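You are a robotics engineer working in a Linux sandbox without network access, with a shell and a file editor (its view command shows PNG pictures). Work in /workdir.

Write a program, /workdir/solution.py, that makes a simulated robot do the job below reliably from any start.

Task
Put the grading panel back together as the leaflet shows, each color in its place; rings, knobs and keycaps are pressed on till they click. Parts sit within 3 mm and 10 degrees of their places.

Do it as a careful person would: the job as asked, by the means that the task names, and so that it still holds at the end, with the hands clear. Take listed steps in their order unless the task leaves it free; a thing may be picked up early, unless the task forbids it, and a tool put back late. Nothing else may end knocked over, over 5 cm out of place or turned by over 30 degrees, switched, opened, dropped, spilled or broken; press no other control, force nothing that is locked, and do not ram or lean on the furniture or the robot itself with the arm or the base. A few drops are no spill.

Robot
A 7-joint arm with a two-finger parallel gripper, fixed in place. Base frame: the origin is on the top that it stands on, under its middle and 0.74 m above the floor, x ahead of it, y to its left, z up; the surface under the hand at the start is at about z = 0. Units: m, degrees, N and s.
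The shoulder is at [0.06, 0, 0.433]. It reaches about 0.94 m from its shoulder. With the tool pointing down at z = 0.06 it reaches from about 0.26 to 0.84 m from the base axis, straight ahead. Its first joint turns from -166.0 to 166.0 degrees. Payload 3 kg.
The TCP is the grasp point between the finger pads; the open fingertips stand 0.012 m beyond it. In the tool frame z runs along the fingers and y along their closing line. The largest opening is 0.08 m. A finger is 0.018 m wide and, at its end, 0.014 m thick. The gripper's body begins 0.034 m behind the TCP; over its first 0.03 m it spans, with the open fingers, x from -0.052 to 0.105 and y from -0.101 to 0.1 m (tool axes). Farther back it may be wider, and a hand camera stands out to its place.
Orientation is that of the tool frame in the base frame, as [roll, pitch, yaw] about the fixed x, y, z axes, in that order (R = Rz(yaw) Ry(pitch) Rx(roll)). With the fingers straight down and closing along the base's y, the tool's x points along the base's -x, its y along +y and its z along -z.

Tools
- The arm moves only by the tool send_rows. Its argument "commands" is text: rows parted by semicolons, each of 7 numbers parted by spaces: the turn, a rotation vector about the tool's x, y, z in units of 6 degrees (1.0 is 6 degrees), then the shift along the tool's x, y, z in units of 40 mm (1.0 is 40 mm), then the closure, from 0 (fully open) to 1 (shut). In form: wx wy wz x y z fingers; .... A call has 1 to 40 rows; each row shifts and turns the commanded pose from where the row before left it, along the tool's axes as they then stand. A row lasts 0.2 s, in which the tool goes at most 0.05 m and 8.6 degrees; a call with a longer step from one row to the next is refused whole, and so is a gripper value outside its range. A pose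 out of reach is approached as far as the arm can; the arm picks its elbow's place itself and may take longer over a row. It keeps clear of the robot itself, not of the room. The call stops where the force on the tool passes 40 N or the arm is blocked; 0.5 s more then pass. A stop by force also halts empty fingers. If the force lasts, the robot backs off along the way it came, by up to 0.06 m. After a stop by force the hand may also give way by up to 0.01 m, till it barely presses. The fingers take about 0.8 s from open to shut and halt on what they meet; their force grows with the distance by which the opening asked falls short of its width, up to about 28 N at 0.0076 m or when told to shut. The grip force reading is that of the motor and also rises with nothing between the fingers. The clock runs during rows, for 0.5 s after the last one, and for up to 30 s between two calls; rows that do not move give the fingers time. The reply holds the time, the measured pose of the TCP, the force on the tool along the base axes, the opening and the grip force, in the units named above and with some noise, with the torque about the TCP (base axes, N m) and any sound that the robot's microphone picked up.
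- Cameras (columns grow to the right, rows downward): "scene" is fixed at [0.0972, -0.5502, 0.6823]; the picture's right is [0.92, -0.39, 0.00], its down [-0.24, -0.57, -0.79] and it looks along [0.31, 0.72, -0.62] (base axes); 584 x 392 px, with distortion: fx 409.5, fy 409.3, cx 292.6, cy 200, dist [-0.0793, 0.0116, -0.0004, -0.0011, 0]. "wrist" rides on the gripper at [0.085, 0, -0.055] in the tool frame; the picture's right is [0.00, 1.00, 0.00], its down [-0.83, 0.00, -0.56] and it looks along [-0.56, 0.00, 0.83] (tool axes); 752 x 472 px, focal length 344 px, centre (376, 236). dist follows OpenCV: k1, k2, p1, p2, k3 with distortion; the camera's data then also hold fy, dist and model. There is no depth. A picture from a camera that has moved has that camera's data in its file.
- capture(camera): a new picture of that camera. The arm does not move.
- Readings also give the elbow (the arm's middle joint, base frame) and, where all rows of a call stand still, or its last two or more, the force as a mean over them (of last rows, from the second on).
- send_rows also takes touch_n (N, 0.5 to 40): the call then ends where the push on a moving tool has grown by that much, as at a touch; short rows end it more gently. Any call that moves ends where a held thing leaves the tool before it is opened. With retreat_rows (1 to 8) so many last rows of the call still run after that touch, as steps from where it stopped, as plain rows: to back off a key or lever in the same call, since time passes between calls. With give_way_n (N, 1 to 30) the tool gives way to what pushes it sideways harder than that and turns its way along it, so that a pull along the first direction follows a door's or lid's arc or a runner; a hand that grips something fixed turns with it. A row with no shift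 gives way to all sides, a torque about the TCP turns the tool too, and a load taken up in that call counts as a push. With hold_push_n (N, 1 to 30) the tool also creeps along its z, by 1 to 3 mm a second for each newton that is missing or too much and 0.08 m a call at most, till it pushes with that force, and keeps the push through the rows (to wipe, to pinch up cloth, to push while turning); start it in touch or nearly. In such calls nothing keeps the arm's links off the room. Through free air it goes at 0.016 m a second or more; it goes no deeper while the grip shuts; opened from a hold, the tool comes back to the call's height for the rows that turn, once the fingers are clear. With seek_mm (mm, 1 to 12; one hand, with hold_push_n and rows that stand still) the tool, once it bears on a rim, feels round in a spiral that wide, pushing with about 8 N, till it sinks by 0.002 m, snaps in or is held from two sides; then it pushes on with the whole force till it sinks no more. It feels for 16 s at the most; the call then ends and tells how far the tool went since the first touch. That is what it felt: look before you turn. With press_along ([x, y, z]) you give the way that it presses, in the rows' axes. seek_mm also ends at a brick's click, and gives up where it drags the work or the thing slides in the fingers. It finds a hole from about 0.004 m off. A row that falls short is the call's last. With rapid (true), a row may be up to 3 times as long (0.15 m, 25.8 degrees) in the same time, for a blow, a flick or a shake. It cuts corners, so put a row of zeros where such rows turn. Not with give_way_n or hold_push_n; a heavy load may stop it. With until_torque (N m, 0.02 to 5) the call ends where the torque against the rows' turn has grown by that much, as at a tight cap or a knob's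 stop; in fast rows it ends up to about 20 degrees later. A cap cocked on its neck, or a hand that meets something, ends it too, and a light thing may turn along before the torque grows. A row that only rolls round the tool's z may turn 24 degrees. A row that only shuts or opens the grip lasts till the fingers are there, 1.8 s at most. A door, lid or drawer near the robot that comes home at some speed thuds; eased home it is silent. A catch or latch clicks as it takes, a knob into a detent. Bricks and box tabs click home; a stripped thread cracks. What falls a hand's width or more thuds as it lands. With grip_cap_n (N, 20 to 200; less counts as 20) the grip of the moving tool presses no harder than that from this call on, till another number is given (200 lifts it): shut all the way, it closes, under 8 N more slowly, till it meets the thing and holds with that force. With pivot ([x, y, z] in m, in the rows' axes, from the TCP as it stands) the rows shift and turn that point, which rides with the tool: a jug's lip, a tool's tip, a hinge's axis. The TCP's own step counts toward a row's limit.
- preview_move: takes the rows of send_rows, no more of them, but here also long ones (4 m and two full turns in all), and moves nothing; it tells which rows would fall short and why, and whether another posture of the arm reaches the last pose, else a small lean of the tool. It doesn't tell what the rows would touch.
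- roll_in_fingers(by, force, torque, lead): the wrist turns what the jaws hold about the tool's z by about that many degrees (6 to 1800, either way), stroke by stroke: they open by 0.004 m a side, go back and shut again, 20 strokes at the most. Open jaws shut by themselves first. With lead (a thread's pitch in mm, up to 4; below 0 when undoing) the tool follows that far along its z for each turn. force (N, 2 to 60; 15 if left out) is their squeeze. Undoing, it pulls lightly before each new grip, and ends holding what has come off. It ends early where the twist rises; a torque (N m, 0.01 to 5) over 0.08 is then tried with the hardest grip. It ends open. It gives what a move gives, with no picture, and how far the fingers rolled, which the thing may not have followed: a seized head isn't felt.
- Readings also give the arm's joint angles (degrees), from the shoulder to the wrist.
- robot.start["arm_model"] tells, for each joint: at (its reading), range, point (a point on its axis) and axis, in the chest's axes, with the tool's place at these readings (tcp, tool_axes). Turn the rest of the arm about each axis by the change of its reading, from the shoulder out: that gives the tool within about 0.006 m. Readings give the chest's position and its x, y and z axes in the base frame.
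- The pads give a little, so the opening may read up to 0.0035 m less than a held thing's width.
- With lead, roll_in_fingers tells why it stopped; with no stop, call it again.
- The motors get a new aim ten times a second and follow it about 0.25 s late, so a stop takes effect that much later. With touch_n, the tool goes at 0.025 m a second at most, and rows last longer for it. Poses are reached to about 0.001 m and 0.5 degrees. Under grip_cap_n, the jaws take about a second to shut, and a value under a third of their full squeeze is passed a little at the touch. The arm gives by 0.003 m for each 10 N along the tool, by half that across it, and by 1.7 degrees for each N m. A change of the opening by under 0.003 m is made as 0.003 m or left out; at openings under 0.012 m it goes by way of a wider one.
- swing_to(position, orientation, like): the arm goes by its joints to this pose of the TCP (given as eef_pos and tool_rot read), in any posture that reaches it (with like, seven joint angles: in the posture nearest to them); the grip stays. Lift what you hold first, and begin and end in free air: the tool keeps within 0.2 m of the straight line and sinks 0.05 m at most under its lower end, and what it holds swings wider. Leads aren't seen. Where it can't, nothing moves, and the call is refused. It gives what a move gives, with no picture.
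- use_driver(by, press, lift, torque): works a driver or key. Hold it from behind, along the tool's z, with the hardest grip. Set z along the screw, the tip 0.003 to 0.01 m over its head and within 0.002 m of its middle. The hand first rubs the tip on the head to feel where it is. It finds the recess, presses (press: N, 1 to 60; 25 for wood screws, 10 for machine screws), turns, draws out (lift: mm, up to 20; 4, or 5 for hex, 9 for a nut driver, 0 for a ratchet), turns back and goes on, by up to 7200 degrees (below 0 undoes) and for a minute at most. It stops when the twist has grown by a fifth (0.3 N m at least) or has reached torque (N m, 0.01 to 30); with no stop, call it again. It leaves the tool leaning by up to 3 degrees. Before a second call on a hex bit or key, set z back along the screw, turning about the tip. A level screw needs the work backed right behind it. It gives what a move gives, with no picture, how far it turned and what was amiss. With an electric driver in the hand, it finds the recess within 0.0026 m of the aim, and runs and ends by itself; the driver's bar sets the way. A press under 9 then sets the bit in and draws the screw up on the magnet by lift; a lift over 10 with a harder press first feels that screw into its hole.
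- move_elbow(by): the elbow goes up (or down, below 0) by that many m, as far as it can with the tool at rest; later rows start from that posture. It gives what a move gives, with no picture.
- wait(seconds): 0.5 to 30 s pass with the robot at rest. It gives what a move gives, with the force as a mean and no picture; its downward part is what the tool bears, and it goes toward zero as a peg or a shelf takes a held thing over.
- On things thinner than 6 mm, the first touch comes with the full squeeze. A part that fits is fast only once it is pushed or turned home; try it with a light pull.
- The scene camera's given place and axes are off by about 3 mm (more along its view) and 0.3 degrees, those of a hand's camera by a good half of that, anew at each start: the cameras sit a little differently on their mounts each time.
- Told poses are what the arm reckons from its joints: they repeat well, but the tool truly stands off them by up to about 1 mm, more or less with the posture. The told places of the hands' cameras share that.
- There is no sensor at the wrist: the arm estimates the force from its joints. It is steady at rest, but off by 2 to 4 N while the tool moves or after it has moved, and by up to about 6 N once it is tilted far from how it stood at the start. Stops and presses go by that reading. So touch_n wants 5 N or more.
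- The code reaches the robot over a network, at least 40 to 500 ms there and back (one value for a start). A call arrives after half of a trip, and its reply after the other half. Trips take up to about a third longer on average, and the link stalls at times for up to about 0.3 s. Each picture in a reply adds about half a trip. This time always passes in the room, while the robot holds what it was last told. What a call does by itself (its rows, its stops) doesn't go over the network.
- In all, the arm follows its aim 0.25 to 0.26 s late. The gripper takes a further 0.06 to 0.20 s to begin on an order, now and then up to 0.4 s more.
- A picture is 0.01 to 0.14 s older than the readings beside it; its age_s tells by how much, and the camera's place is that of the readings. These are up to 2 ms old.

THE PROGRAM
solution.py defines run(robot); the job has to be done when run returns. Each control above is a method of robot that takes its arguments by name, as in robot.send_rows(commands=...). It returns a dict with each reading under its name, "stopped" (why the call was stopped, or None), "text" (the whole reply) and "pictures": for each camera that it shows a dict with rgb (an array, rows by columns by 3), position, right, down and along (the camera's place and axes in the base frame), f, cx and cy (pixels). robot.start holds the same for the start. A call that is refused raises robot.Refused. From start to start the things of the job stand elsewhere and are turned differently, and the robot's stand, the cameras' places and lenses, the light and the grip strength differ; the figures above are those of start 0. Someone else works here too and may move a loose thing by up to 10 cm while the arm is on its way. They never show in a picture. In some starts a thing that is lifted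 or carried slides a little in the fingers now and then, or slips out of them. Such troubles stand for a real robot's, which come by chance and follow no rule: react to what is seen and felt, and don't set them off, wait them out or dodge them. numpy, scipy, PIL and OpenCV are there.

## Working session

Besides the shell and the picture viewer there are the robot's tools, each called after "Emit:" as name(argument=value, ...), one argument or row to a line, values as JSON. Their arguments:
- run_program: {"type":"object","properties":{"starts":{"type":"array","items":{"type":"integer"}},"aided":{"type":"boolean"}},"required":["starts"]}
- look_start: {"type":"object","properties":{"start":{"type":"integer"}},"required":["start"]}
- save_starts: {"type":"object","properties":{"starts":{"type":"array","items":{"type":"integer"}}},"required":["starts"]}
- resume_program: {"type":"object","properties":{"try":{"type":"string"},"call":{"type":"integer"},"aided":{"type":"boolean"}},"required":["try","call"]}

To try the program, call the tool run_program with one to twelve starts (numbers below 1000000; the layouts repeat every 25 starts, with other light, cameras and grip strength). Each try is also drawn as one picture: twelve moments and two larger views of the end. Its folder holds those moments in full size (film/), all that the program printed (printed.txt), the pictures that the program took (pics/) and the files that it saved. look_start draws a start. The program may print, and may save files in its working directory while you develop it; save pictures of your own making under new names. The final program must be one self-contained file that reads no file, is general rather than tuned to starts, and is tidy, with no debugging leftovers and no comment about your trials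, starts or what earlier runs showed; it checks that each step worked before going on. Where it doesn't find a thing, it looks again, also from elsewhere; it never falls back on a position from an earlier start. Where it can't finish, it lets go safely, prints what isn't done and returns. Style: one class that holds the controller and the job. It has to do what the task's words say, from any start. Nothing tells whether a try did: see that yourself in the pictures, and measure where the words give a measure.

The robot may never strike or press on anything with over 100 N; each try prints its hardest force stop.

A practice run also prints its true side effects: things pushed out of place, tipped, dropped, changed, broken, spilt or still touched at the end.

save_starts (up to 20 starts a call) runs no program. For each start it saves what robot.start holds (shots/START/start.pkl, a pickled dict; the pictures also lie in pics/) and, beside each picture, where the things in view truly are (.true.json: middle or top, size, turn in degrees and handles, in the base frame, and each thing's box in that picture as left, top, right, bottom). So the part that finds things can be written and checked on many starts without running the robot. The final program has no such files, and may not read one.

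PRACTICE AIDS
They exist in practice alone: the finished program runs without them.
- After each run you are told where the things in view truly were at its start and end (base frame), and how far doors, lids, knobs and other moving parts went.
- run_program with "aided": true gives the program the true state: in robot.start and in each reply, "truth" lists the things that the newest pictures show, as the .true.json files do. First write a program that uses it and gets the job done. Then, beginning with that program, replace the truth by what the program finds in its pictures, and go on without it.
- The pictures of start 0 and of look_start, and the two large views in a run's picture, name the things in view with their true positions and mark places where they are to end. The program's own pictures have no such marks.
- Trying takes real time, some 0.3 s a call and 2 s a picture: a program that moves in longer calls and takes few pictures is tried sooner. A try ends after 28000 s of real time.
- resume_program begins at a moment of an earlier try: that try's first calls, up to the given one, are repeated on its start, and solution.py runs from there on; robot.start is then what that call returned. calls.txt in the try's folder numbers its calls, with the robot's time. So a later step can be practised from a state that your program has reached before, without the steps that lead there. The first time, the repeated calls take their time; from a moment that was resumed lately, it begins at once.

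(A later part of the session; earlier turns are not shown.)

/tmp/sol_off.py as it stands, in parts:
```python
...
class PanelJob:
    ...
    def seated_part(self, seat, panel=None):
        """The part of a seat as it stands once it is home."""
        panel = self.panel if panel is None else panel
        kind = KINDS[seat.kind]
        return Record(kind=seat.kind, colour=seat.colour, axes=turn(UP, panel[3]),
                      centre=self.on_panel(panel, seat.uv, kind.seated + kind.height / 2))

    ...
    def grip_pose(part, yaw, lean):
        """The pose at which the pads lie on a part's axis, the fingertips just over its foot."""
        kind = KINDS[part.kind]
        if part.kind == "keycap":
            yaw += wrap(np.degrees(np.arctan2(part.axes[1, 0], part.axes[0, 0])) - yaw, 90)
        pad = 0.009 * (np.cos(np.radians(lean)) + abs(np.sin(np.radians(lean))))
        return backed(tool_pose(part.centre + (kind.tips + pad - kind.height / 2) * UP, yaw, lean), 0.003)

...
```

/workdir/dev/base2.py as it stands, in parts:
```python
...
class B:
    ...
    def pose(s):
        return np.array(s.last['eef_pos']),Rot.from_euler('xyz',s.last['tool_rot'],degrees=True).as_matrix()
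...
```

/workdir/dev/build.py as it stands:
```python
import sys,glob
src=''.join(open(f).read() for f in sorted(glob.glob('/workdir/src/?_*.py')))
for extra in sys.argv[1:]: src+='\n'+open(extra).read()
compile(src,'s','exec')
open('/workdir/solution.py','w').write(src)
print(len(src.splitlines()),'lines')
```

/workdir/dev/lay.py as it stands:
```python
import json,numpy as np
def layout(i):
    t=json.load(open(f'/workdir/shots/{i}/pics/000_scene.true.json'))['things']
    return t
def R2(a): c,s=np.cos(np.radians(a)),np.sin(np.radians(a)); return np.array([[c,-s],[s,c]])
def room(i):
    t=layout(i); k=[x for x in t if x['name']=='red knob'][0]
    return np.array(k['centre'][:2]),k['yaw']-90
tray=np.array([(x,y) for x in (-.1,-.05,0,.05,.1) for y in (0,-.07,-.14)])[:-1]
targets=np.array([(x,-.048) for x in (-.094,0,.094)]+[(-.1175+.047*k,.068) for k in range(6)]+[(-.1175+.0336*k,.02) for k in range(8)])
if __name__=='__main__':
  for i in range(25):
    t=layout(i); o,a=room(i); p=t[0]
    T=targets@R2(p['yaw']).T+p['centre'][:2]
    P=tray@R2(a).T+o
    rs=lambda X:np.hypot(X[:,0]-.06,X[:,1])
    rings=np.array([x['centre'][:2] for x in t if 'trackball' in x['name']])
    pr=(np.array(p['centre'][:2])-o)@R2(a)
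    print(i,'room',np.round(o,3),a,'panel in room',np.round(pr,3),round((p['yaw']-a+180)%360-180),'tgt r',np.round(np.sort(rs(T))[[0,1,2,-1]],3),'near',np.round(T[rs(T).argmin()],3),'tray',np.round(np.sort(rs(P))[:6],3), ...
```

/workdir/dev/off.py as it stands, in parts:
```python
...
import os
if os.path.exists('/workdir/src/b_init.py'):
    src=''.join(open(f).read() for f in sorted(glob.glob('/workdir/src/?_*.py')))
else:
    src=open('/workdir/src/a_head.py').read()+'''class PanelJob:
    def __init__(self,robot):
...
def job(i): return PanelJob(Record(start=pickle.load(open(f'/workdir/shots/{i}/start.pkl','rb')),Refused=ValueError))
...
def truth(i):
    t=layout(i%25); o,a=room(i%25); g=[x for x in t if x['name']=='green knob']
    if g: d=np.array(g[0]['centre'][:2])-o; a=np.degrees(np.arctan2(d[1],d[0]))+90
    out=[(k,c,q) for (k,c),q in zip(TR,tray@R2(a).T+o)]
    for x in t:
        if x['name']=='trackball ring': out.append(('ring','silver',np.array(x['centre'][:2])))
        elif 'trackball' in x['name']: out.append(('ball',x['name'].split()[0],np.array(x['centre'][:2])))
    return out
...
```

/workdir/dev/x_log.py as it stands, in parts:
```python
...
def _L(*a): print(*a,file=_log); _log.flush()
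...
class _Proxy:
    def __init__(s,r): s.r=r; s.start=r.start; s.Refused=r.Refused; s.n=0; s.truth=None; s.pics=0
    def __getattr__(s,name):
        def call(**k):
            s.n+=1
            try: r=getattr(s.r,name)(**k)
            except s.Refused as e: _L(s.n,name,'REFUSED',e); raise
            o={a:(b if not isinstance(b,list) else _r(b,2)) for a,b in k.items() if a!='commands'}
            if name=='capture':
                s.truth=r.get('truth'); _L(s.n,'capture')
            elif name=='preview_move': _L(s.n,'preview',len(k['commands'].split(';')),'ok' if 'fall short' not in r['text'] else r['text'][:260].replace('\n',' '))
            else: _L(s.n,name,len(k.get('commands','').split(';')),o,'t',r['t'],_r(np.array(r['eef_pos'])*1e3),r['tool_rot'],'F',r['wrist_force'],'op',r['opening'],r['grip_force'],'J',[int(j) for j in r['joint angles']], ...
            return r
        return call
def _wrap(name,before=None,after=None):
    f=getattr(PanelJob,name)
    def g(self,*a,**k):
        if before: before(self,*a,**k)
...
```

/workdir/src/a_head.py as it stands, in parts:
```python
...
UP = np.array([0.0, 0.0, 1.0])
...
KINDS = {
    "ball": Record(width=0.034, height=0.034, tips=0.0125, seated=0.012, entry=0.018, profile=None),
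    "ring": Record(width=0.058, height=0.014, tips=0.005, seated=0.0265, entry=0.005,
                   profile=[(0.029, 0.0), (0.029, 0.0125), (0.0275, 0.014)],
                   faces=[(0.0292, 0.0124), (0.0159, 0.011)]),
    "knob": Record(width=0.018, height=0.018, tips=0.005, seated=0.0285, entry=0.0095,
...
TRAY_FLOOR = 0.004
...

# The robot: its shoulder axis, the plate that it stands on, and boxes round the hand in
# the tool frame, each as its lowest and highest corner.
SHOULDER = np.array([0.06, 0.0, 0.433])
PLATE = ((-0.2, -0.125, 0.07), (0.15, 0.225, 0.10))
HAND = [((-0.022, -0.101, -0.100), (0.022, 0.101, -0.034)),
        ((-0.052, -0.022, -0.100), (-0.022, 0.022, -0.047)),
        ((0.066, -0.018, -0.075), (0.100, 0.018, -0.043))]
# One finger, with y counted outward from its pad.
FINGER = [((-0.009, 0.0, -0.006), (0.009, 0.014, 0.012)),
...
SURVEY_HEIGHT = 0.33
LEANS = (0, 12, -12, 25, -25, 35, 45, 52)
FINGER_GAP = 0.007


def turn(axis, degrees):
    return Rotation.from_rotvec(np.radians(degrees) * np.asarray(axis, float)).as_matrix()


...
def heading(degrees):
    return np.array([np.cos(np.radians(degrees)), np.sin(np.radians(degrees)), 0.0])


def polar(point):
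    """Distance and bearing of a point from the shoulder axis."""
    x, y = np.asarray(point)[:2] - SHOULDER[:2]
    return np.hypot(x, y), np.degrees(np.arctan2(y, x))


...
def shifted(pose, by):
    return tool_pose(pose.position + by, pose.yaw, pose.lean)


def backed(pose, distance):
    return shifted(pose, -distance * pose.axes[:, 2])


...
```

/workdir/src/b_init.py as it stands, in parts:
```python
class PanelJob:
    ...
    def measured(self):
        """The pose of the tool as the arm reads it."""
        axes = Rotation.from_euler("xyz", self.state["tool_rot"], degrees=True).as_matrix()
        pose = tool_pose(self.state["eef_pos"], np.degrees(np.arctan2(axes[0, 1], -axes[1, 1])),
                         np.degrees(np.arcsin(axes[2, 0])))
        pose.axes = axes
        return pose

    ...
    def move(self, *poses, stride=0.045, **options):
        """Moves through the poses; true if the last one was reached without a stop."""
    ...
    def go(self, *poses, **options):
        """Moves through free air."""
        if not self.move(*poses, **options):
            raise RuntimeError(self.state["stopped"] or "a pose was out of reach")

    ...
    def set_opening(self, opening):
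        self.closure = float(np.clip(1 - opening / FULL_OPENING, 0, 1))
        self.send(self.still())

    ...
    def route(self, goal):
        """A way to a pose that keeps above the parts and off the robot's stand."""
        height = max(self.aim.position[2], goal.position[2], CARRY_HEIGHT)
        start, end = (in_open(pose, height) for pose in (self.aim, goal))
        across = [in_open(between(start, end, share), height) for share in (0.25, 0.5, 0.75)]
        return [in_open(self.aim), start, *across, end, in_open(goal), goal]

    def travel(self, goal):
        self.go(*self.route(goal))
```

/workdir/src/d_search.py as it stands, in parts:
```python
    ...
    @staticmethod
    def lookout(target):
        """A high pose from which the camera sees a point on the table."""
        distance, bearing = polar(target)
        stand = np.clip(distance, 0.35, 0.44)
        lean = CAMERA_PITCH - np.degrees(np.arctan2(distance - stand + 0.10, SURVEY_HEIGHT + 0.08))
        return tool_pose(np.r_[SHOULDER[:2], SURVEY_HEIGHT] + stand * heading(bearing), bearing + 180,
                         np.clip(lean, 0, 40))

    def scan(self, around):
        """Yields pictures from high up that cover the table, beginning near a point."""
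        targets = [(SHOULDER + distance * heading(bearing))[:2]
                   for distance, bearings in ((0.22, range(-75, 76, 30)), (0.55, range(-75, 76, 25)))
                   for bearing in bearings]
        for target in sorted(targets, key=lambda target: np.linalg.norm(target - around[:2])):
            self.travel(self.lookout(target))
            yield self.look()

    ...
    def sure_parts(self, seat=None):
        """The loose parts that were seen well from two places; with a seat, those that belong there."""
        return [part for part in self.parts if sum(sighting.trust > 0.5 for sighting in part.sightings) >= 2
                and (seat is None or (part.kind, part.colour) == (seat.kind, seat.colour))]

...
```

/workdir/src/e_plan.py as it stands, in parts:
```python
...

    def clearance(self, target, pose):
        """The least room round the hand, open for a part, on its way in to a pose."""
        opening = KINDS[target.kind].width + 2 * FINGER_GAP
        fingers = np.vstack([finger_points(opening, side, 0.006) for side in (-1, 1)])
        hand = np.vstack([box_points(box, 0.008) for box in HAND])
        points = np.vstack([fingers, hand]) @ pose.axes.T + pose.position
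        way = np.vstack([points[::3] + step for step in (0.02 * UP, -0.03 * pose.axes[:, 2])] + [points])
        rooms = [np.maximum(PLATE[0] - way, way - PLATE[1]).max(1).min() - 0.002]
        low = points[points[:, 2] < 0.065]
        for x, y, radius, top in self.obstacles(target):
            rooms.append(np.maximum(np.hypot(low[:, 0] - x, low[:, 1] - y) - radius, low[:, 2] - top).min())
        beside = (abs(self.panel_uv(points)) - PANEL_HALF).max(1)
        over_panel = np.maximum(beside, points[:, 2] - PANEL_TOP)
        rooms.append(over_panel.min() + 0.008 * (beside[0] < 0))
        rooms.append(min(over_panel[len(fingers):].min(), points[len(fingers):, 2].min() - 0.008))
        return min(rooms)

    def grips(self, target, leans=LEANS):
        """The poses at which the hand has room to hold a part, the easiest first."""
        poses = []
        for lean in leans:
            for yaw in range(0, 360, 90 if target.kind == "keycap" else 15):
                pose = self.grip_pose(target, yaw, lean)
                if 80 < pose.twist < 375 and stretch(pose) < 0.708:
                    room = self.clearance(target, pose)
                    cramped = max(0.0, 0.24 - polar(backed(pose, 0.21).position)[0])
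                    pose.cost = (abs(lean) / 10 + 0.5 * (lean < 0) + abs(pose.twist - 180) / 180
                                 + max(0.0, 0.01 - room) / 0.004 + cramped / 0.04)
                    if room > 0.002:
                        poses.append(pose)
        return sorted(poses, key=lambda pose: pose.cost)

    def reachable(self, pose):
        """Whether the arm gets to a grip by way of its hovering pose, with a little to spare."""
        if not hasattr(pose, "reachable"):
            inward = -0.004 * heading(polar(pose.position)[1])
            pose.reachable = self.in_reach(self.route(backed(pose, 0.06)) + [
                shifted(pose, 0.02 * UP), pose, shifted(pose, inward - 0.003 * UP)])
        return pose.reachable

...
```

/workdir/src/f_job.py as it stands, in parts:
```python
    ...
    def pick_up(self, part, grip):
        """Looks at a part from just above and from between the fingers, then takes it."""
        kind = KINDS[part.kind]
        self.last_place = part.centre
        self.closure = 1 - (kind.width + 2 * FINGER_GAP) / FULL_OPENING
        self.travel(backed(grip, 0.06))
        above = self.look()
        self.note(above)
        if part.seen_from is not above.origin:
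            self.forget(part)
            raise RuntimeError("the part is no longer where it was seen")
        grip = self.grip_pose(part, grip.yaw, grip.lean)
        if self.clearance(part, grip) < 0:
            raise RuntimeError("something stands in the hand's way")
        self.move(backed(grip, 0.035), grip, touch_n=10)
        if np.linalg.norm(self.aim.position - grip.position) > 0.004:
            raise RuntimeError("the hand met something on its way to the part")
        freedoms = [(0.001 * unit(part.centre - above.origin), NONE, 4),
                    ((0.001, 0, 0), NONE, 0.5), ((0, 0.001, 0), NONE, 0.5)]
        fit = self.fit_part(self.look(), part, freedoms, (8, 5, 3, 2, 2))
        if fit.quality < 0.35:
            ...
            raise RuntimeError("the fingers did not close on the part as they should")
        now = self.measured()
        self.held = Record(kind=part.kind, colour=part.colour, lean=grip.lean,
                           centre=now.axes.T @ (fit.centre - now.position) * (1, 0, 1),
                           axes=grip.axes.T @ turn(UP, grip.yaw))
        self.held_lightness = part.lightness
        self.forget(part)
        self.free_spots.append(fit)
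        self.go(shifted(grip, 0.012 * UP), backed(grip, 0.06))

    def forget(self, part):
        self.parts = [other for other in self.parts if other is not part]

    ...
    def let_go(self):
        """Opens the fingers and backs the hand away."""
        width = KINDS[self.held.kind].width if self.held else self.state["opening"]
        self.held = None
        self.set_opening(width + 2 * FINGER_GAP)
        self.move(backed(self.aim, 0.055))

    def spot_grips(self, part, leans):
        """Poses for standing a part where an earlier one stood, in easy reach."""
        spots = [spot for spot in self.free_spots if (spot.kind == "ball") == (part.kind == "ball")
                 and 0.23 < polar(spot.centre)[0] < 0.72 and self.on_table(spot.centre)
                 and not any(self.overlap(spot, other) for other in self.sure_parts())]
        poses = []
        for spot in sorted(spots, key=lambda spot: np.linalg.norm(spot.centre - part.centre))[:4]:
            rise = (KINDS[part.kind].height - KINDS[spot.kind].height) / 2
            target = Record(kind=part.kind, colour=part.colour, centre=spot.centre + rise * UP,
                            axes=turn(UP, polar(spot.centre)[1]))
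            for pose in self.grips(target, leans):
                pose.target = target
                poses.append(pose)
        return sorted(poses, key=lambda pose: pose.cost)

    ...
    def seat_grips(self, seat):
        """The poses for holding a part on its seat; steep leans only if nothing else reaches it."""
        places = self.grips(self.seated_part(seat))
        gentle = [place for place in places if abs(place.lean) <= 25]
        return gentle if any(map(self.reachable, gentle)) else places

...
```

```bash
cd /workdir; python3 - <<'E'
import re
def sub(f,a,b,n=1):
    s=open(f).read(); assert s.count(a)>=1,(f,a); open(f,'w').write(s.replace(a,b) if n==0 else s.replace(a,b,n))
sub('src/a_head.py','''# The robot: its shoulder axis, the plate that it stands on, and boxes round the hand in
# the tool frame, each as its lowest and highest corner.
SHOULDER = np.array([0.06, 0.0, 0.433])
PLATE = ((-0.2, -0.125, 0.07), (0.15, 0.225, 0.10))
HAND = [((-0.022, -0.101, -0.100), (0.022, 0.101, -0.034)),
        ((-0.052, -0.022, -0.100), (-0.022, 0.022, -0.047)),
        ((0.066, -0.018, -0.075), (0.100, 0.018, -0.043))]
''','''# The robot: its shoulder, the radius of its trunk, the plate that it stands on, and boxes
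# round the hand in the tool frame, each as its lowest and highest corner.
SHOULDER = np.array([0.06, 0.0, 0.433])
TRUNK = 0.10
PLATE = ((-0.2, -0.125, 0.07), (0.15, 0.225, 0.10))
HAND = [((-0.019, -0.094, -0.050), (0.019, 0.094, -0.034)),
        ((-0.020, -0.101, -0.100), (0.020, 0.101, -0.050)),
        ((-0.052, -0.022, -0.100), (-0.020, 0.022, -0.047)),
        ((0.077, -0.012, -0.096), (0.093, 0.012, -0.054)),
        ((0.068, -0.018, -0.089), (0.102, 0.018, -0.061))]
''')
sub('src/a_head.py','''LEANS = (0, 12, -12, 25, -25, 35, 45, 52)
FINGER_GAP = 0.007
''','''LEANS = (0, 12, -12, 20, -20, 28, 36, 44, 48, 52)
# The room between a pad and a part, before taking it and after letting it go.
PICK_GAP = 0.007
RELEASE_GAP = 0.003
''')
sub('src/b_init.py','''    def travel(self, goal):
        self.go(*self.route(goal))
''','''    def travel(self, goal):
        self.go(*self.route(goal))

    def swing(self, goal):
        """Rises and goes to a high pose by the joints, which brings the elbow back to the top."""
        if self.aim.position[2] < SURVEY_HEIGHT - 0.03:
            self.move(*self.route(self.lookout(self.aim.position, self.aim.twist)))
        try:
            self.state = self.robot.swing_to(
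                position=goal.position.tolist(),
                orientation=Rotation.from_matrix(goal.axes).as_euler("xyz", degrees=True).tolist(),
                like=[float(goal.yaw - goal.twist), 0.0, 0.0, 140.0, 0.0, 60.0, float(180 - goal.twist)])
            self.aim = self.measured()
        except self.robot.Refused:
            self.travel(goal)
''')
sub('src/d_search.py','def lookout(target):','def lookout(target, twist=180):')
sub('src/d_search.py','''stand * heading(bearing), bearing + 180,
                         np.clip(lean, 0, 40))''','''stand * heading(bearing), bearing + twist,
                         np.clip(lean, 0, 40) * (twist == 180))''')
sub('src/d_search.py','self.travel(self.lookout(target))','self.swing(self.lookout(target))')
sub('src/e_plan.py','''    def clearance(self, target, pose):
        """The least room round the hand, open for a part, on its way in to a pose."""
        opening = KINDS[target.kind].width + 2 * FINGER_GAP
''','''    def clearance(self, target, pose, gap):
        """The least room round the hand, open for a part, on its way in to a pose."""
        opening = KINDS[target.kind].width + 2 * gap
''')
sub('src/e_plan.py','''        way = np.vstack([points[::3] + step for step in (0.02 * UP, -0.03 * pose.axes[:, 2])] + [points])
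        rooms = [np.maximum(PLATE[0] - way, way - PLATE[1]).max(1).min() - 0.002]
''','''        way = np.vstack([points[::3] + step for step in (0.015 * UP, -0.03 * pose.axes[:, 2])] + [points])
        rooms = [np.maximum(PLATE[0] - way, way - PLATE[1]).max(1).min(),
                 np.hypot(*(way[way[:, 2] > PLATE[0][2]] - SHOULDER).T[:2]).min() - TRUNK]
''')
sub('src/e_plan.py','points[len(fingers):, 2].min() - 0.008','points[len(fingers):, 2].min() - TRAY_FLOOR')
sub('src/e_plan.py','def grips(self, target, leans=LEANS):','def grips(self, target, gap=PICK_GAP, leans=LEANS):')
sub('src/e_plan.py','self.clearance(target, pose)','self.clearance(target, pose, gap)')
sub('src/e_plan.py','''                shifted(pose, 0.02 * UP), pose, shifted(pose, inward - 0.003 * UP)])''','''                shifted(pose, 0.01 * UP), pose, shifted(pose, inward - 0.003 * UP)])''')
sub('src/e_plan.py','inward = -0.004','inward = -0.003')
sub('src/f_job.py','self.closure = 1 - (kind.width + 2 * FINGER_GAP)','self.closure = 1 - (kind.width + 2 * PICK_GAP)')
sub('src/f_job.py','self.clearance(part, grip) < 0','self.clearance(part, grip, PICK_GAP) < 0')
sub('src/f_job.py','self.set_opening(width + 2 * FINGER_GAP)','self.set_opening(width + 2 * RELEASE_GAP)')
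sub('src/f_job.py','self.grips(target, leans)','self.grips(target, PICK_GAP, leans)')
sub('src/f_job.py','places = self.grips(self.seated_part(seat))','places = self.grips(self.seated_part(seat), RELEASE_GAP)')
sub('src/f_job.py','abs(place.lean) <= 25','abs(place.lean) <= 28')
sub('src/f_job.py','self.go(shifted(grip, 0.012 * UP), backed(grip, 0.06))','self.go(shifted(backed(grip, 0.006), 0.006 * UP), backed(grip, 0.06))')
E
cat > dev/t15.py <<'E'
import sys; sys.path.insert(0,'/workdir/dev')
from off import *
YAW={}
for i in [int(a) for a in sys.argv[1:]] or range(25):
    J=job(i); t=layout(i); p=[x for x in t if x['name']=='grading panel'][0]; o,a=room(i)
    J.panel=np.r_[p['centre'][:2],0,p['yaw']]; J.panel[:3]+=0.0017*heading(p['yaw']+90)
    ky=dict(zip(range(14),[-9,0,-9,9,0,9,0,0,0,0,0,0,0,-9]))
    for n,(k,c,q) in enumerate(truth(i)):
        J.parts.append(Record(kind=k,colour=c,centre=np.r_[q,.004+KINDS[k].height/2],axes=turn(UP,a+ky.get(n,0)),sightings=[Record(trust=1)]*2))
    out=[]
    for step in J.steps:
        for seat in sorted(step,key=lambda s:polar(J.seated_part(s).centre)[0]*(s.kind!='ball')):
            part=min(J.sure_parts(seat),key=lambda part:abs(polar(part.centre)[0]-.45))
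            P=J.grips(part); Q=J.grips(J.seated_part(seat),RELEASE_GAP)
            f=lambda L,t,g:'NONE' if not L else 'l%d t%d r%.0f'%(L[0].lean,L[0].twist,J.clearance(t,L[0],g)*1e3)
            if not P or P[0].cost>4.5: out.append('pick %s%s(%.3f,%.3f) %s'%(part.colour[:2],part.kind[:2],*part.centre[:2],f(P,part,PICK_GAP)))
            sp=J.seated_part(seat)
            if not Q or Q[0].cost>2.5: out.append('SEAT %s%s(%.3f,%.3f) %s'%(sp.colour[:2],sp.kind[:2],*sp.centre[:2],f(Q,sp,RELEASE_GAP)))
            J.forget(part); seat.done=True
    print(i,' | '.join(out),flush=True)
E
time python3 dev/t15.py
```

```text
0 pick whkn(0.184,-0.050) l48 t183 r8 | pick puke(0.184,0.020) l52 t172 r5Traceback (most recent call last):
  File "/workdir/dev/t15.py", line 13, in <module>
    part=min(J.sure_parts(seat),key=lambda part:abs(polar(part.centre)[0]-.45))
ValueError: min() iterable argument is empty

real	0m13.633s
user	0m13.642s
sys	0m0.060s
```

```bash
cd /workdir; python3 - <<'E'
s=open('dev/t15.py').read()
s=s.replace("            part=min(","            if not J.sure_parts(seat): seat.done=True; out.append('?'); continue\n            part=min(")
open('dev/t15.py','w').write(s)
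E
(python3 dev/t15.py 1 2 3 4 5 6 7 8 9 10 11 12 > /tmp/a.txt &  python3 dev/t15.py 13 14 15 16 17 18 19 20 21 22 23 24 > /tmp/b.txt; wait); cat /tmp/a.txt /tmp/b.txt
```

```text
1 ?
2 pick whkn(0.185,0.051) l48 t176 r8 | pick yeke(0.186,-0.019) l48 t180 r5 | SEAT puke(0.126,0.300) l12 t208 r2
3 
4 
5 pick yeke(0.195,0.035) l44 t168 r6
6 pick yeke(0.189,0.025) l48 t171 r5
7 
8 pick whkn(0.188,0.060) l44 t174 r9 | pick yeke(0.191,-0.010) l48 t179 r5
9 pick whkn(0.186,0.048) l48 t177 r8 | pick yeke(0.184,-0.022) l48 t179 r5
10 
11 pick whkn(0.187,0.044) l48 t178 r8 | pick yeke(0.188,-0.026) l48 t181 r5
12 SEAT whkn(0.222,-0.011) l0 t363 r10 | SEAT puke(0.246,0.030) l0 t139 r4
13 
14 pick yeke(0.186,0.058) l44 t162 r5
15 pick yeke(0.195,-0.015) l44 t178 r6
16 
17 pick yeke(0.180,0.045) l52 t167 r2
18 ? | pick puke(0.158,-0.113) l44 t176 r7
19 pick whkn(0.190,0.056) l44 t168 r8 | pick yeke(0.187,-0.014) l48 t177 r5 | SEAT yeke(0.156,0.327) l12 t119 r5
20 SEAT whkn(0.125,0.225) NONE | pick whkn(0.189,0.053) l44 t176 r8 | pick yeke(0.189,-0.017) l48 t179 r5 | SEAT puke(0.112,0.270) l12 t202 r2 | SEAT puke(0.144,0.279) l20 t131 r3
21 
22 pick yeke(0.182,0.045) l48 t164 r3
23 pick yeke(0.195,-0.015) l44 t178 r6
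24 
```

```bash
cd /workdir; cat > dev/t16.py <<'E'
import sys; sys.path.insert(0,'/workdir/dev')
from off import *
i=20
J=job(i); t=layout(i); p=[x for x in t if x['name']=='grading panel'][0]; print(p)
J.panel=np.r_[p['centre'][:2],0,p['yaw']]; J.panel[:3]+=0.0017*heading(p['yaw']+90)
for s in J.seats[:9]: s.done=True
s=J.seats[11]; sp=J.seated_part(s); print(sp.centre)
for lean in (20,28,36,44,48,52):
    print(lean,[ '%d:%.1f'%(yaw,1e3*J.clearance(sp,J.grip_pose(sp,yaw,lean),.003)) for yaw in (225,240,250,255,260,265,270,275,285)])
E
python3 dev/t16.py
```

```text
{'name': 'grading panel', 'centre': [0.218, 0.321, 0.019], 'size': [0.29, 0.18, 0.038], 'yaw': -165.0, 'tilt': 0, 'foot_top_z': [0.0, 0.038], 'box': [255, 127, 351, 219]}
[0.12495382 0.22489311 0.0375    ]
20 ['225:-13.7', '240:-12.4', '250:-10.4', '255:-9.2', '260:-7.9', '265:-6.7', '270:-5.3', '275:-13.5', '285:-13.9']
28 ['225:-10.9', '240:-7.4', '250:-4.9', '255:-3.6', '260:-3.3', '265:-3.3', '270:-3.3', '275:-7.7', '285:-13.7']
36 ['225:-8.5', '240:-4.4', '250:-4.2', '255:-4.2', '260:-4.2', '265:-4.2', '270:-2.9', '275:-4.2', '285:-12.8']
44 ['225:-6.1', '240:-4.6', '250:-4.6', '255:-4.6', '260:-4.2', '265:-2.6', '270:-1.0', '275:-3.9', '285:-12.8']
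48 ['225:-5.1', '240:-4.7', '250:-4.7', '255:-4.7', '260:-3.2', '265:-1.7', '270:-0.9', '275:-3.0', '285:-10.2']
52 ['225:-4.6', '240:-4.6', '250:-4.6', '255:-3.9', '260:-2.3', '265:-1.0', '270:-1.0', '275:-2.1', '285:-7.6']
```

```bash
cd /workdir; python3 - <<'E'
s=open('dev/x_log.py').read()
s=s.replace("""                s.truth=r.get('truth'); _L(s.n,'capture')""","""                s.truth=r.get('truth'); _L(s.n,'capture')
                T=s.truth or []
                if isinstance(T,dict): T=T.get('things',[])
                for t in T:
                    old=s.known.setdefault(t['name'],[])
                    if all(np.linalg.norm(np.array(t['centre'])-o)>.004 for o in old):
                        old.append(np.array(t['centre']))
                        if s.n>35 and (t['centre'][2]<.026 or t['tilt']>8): _L('   TRUTH new',t['name'],t['centre'],t['yaw'],t['tilt'])""")
s=s.replace("s.truth=None; s.pics=0","s.truth=None; s.pics=0; s.known={}")
open('dev/x_log.py','w').write(s)
E
python3 dev/build.py dev/x_log.py
```

```text
1195 lines
```

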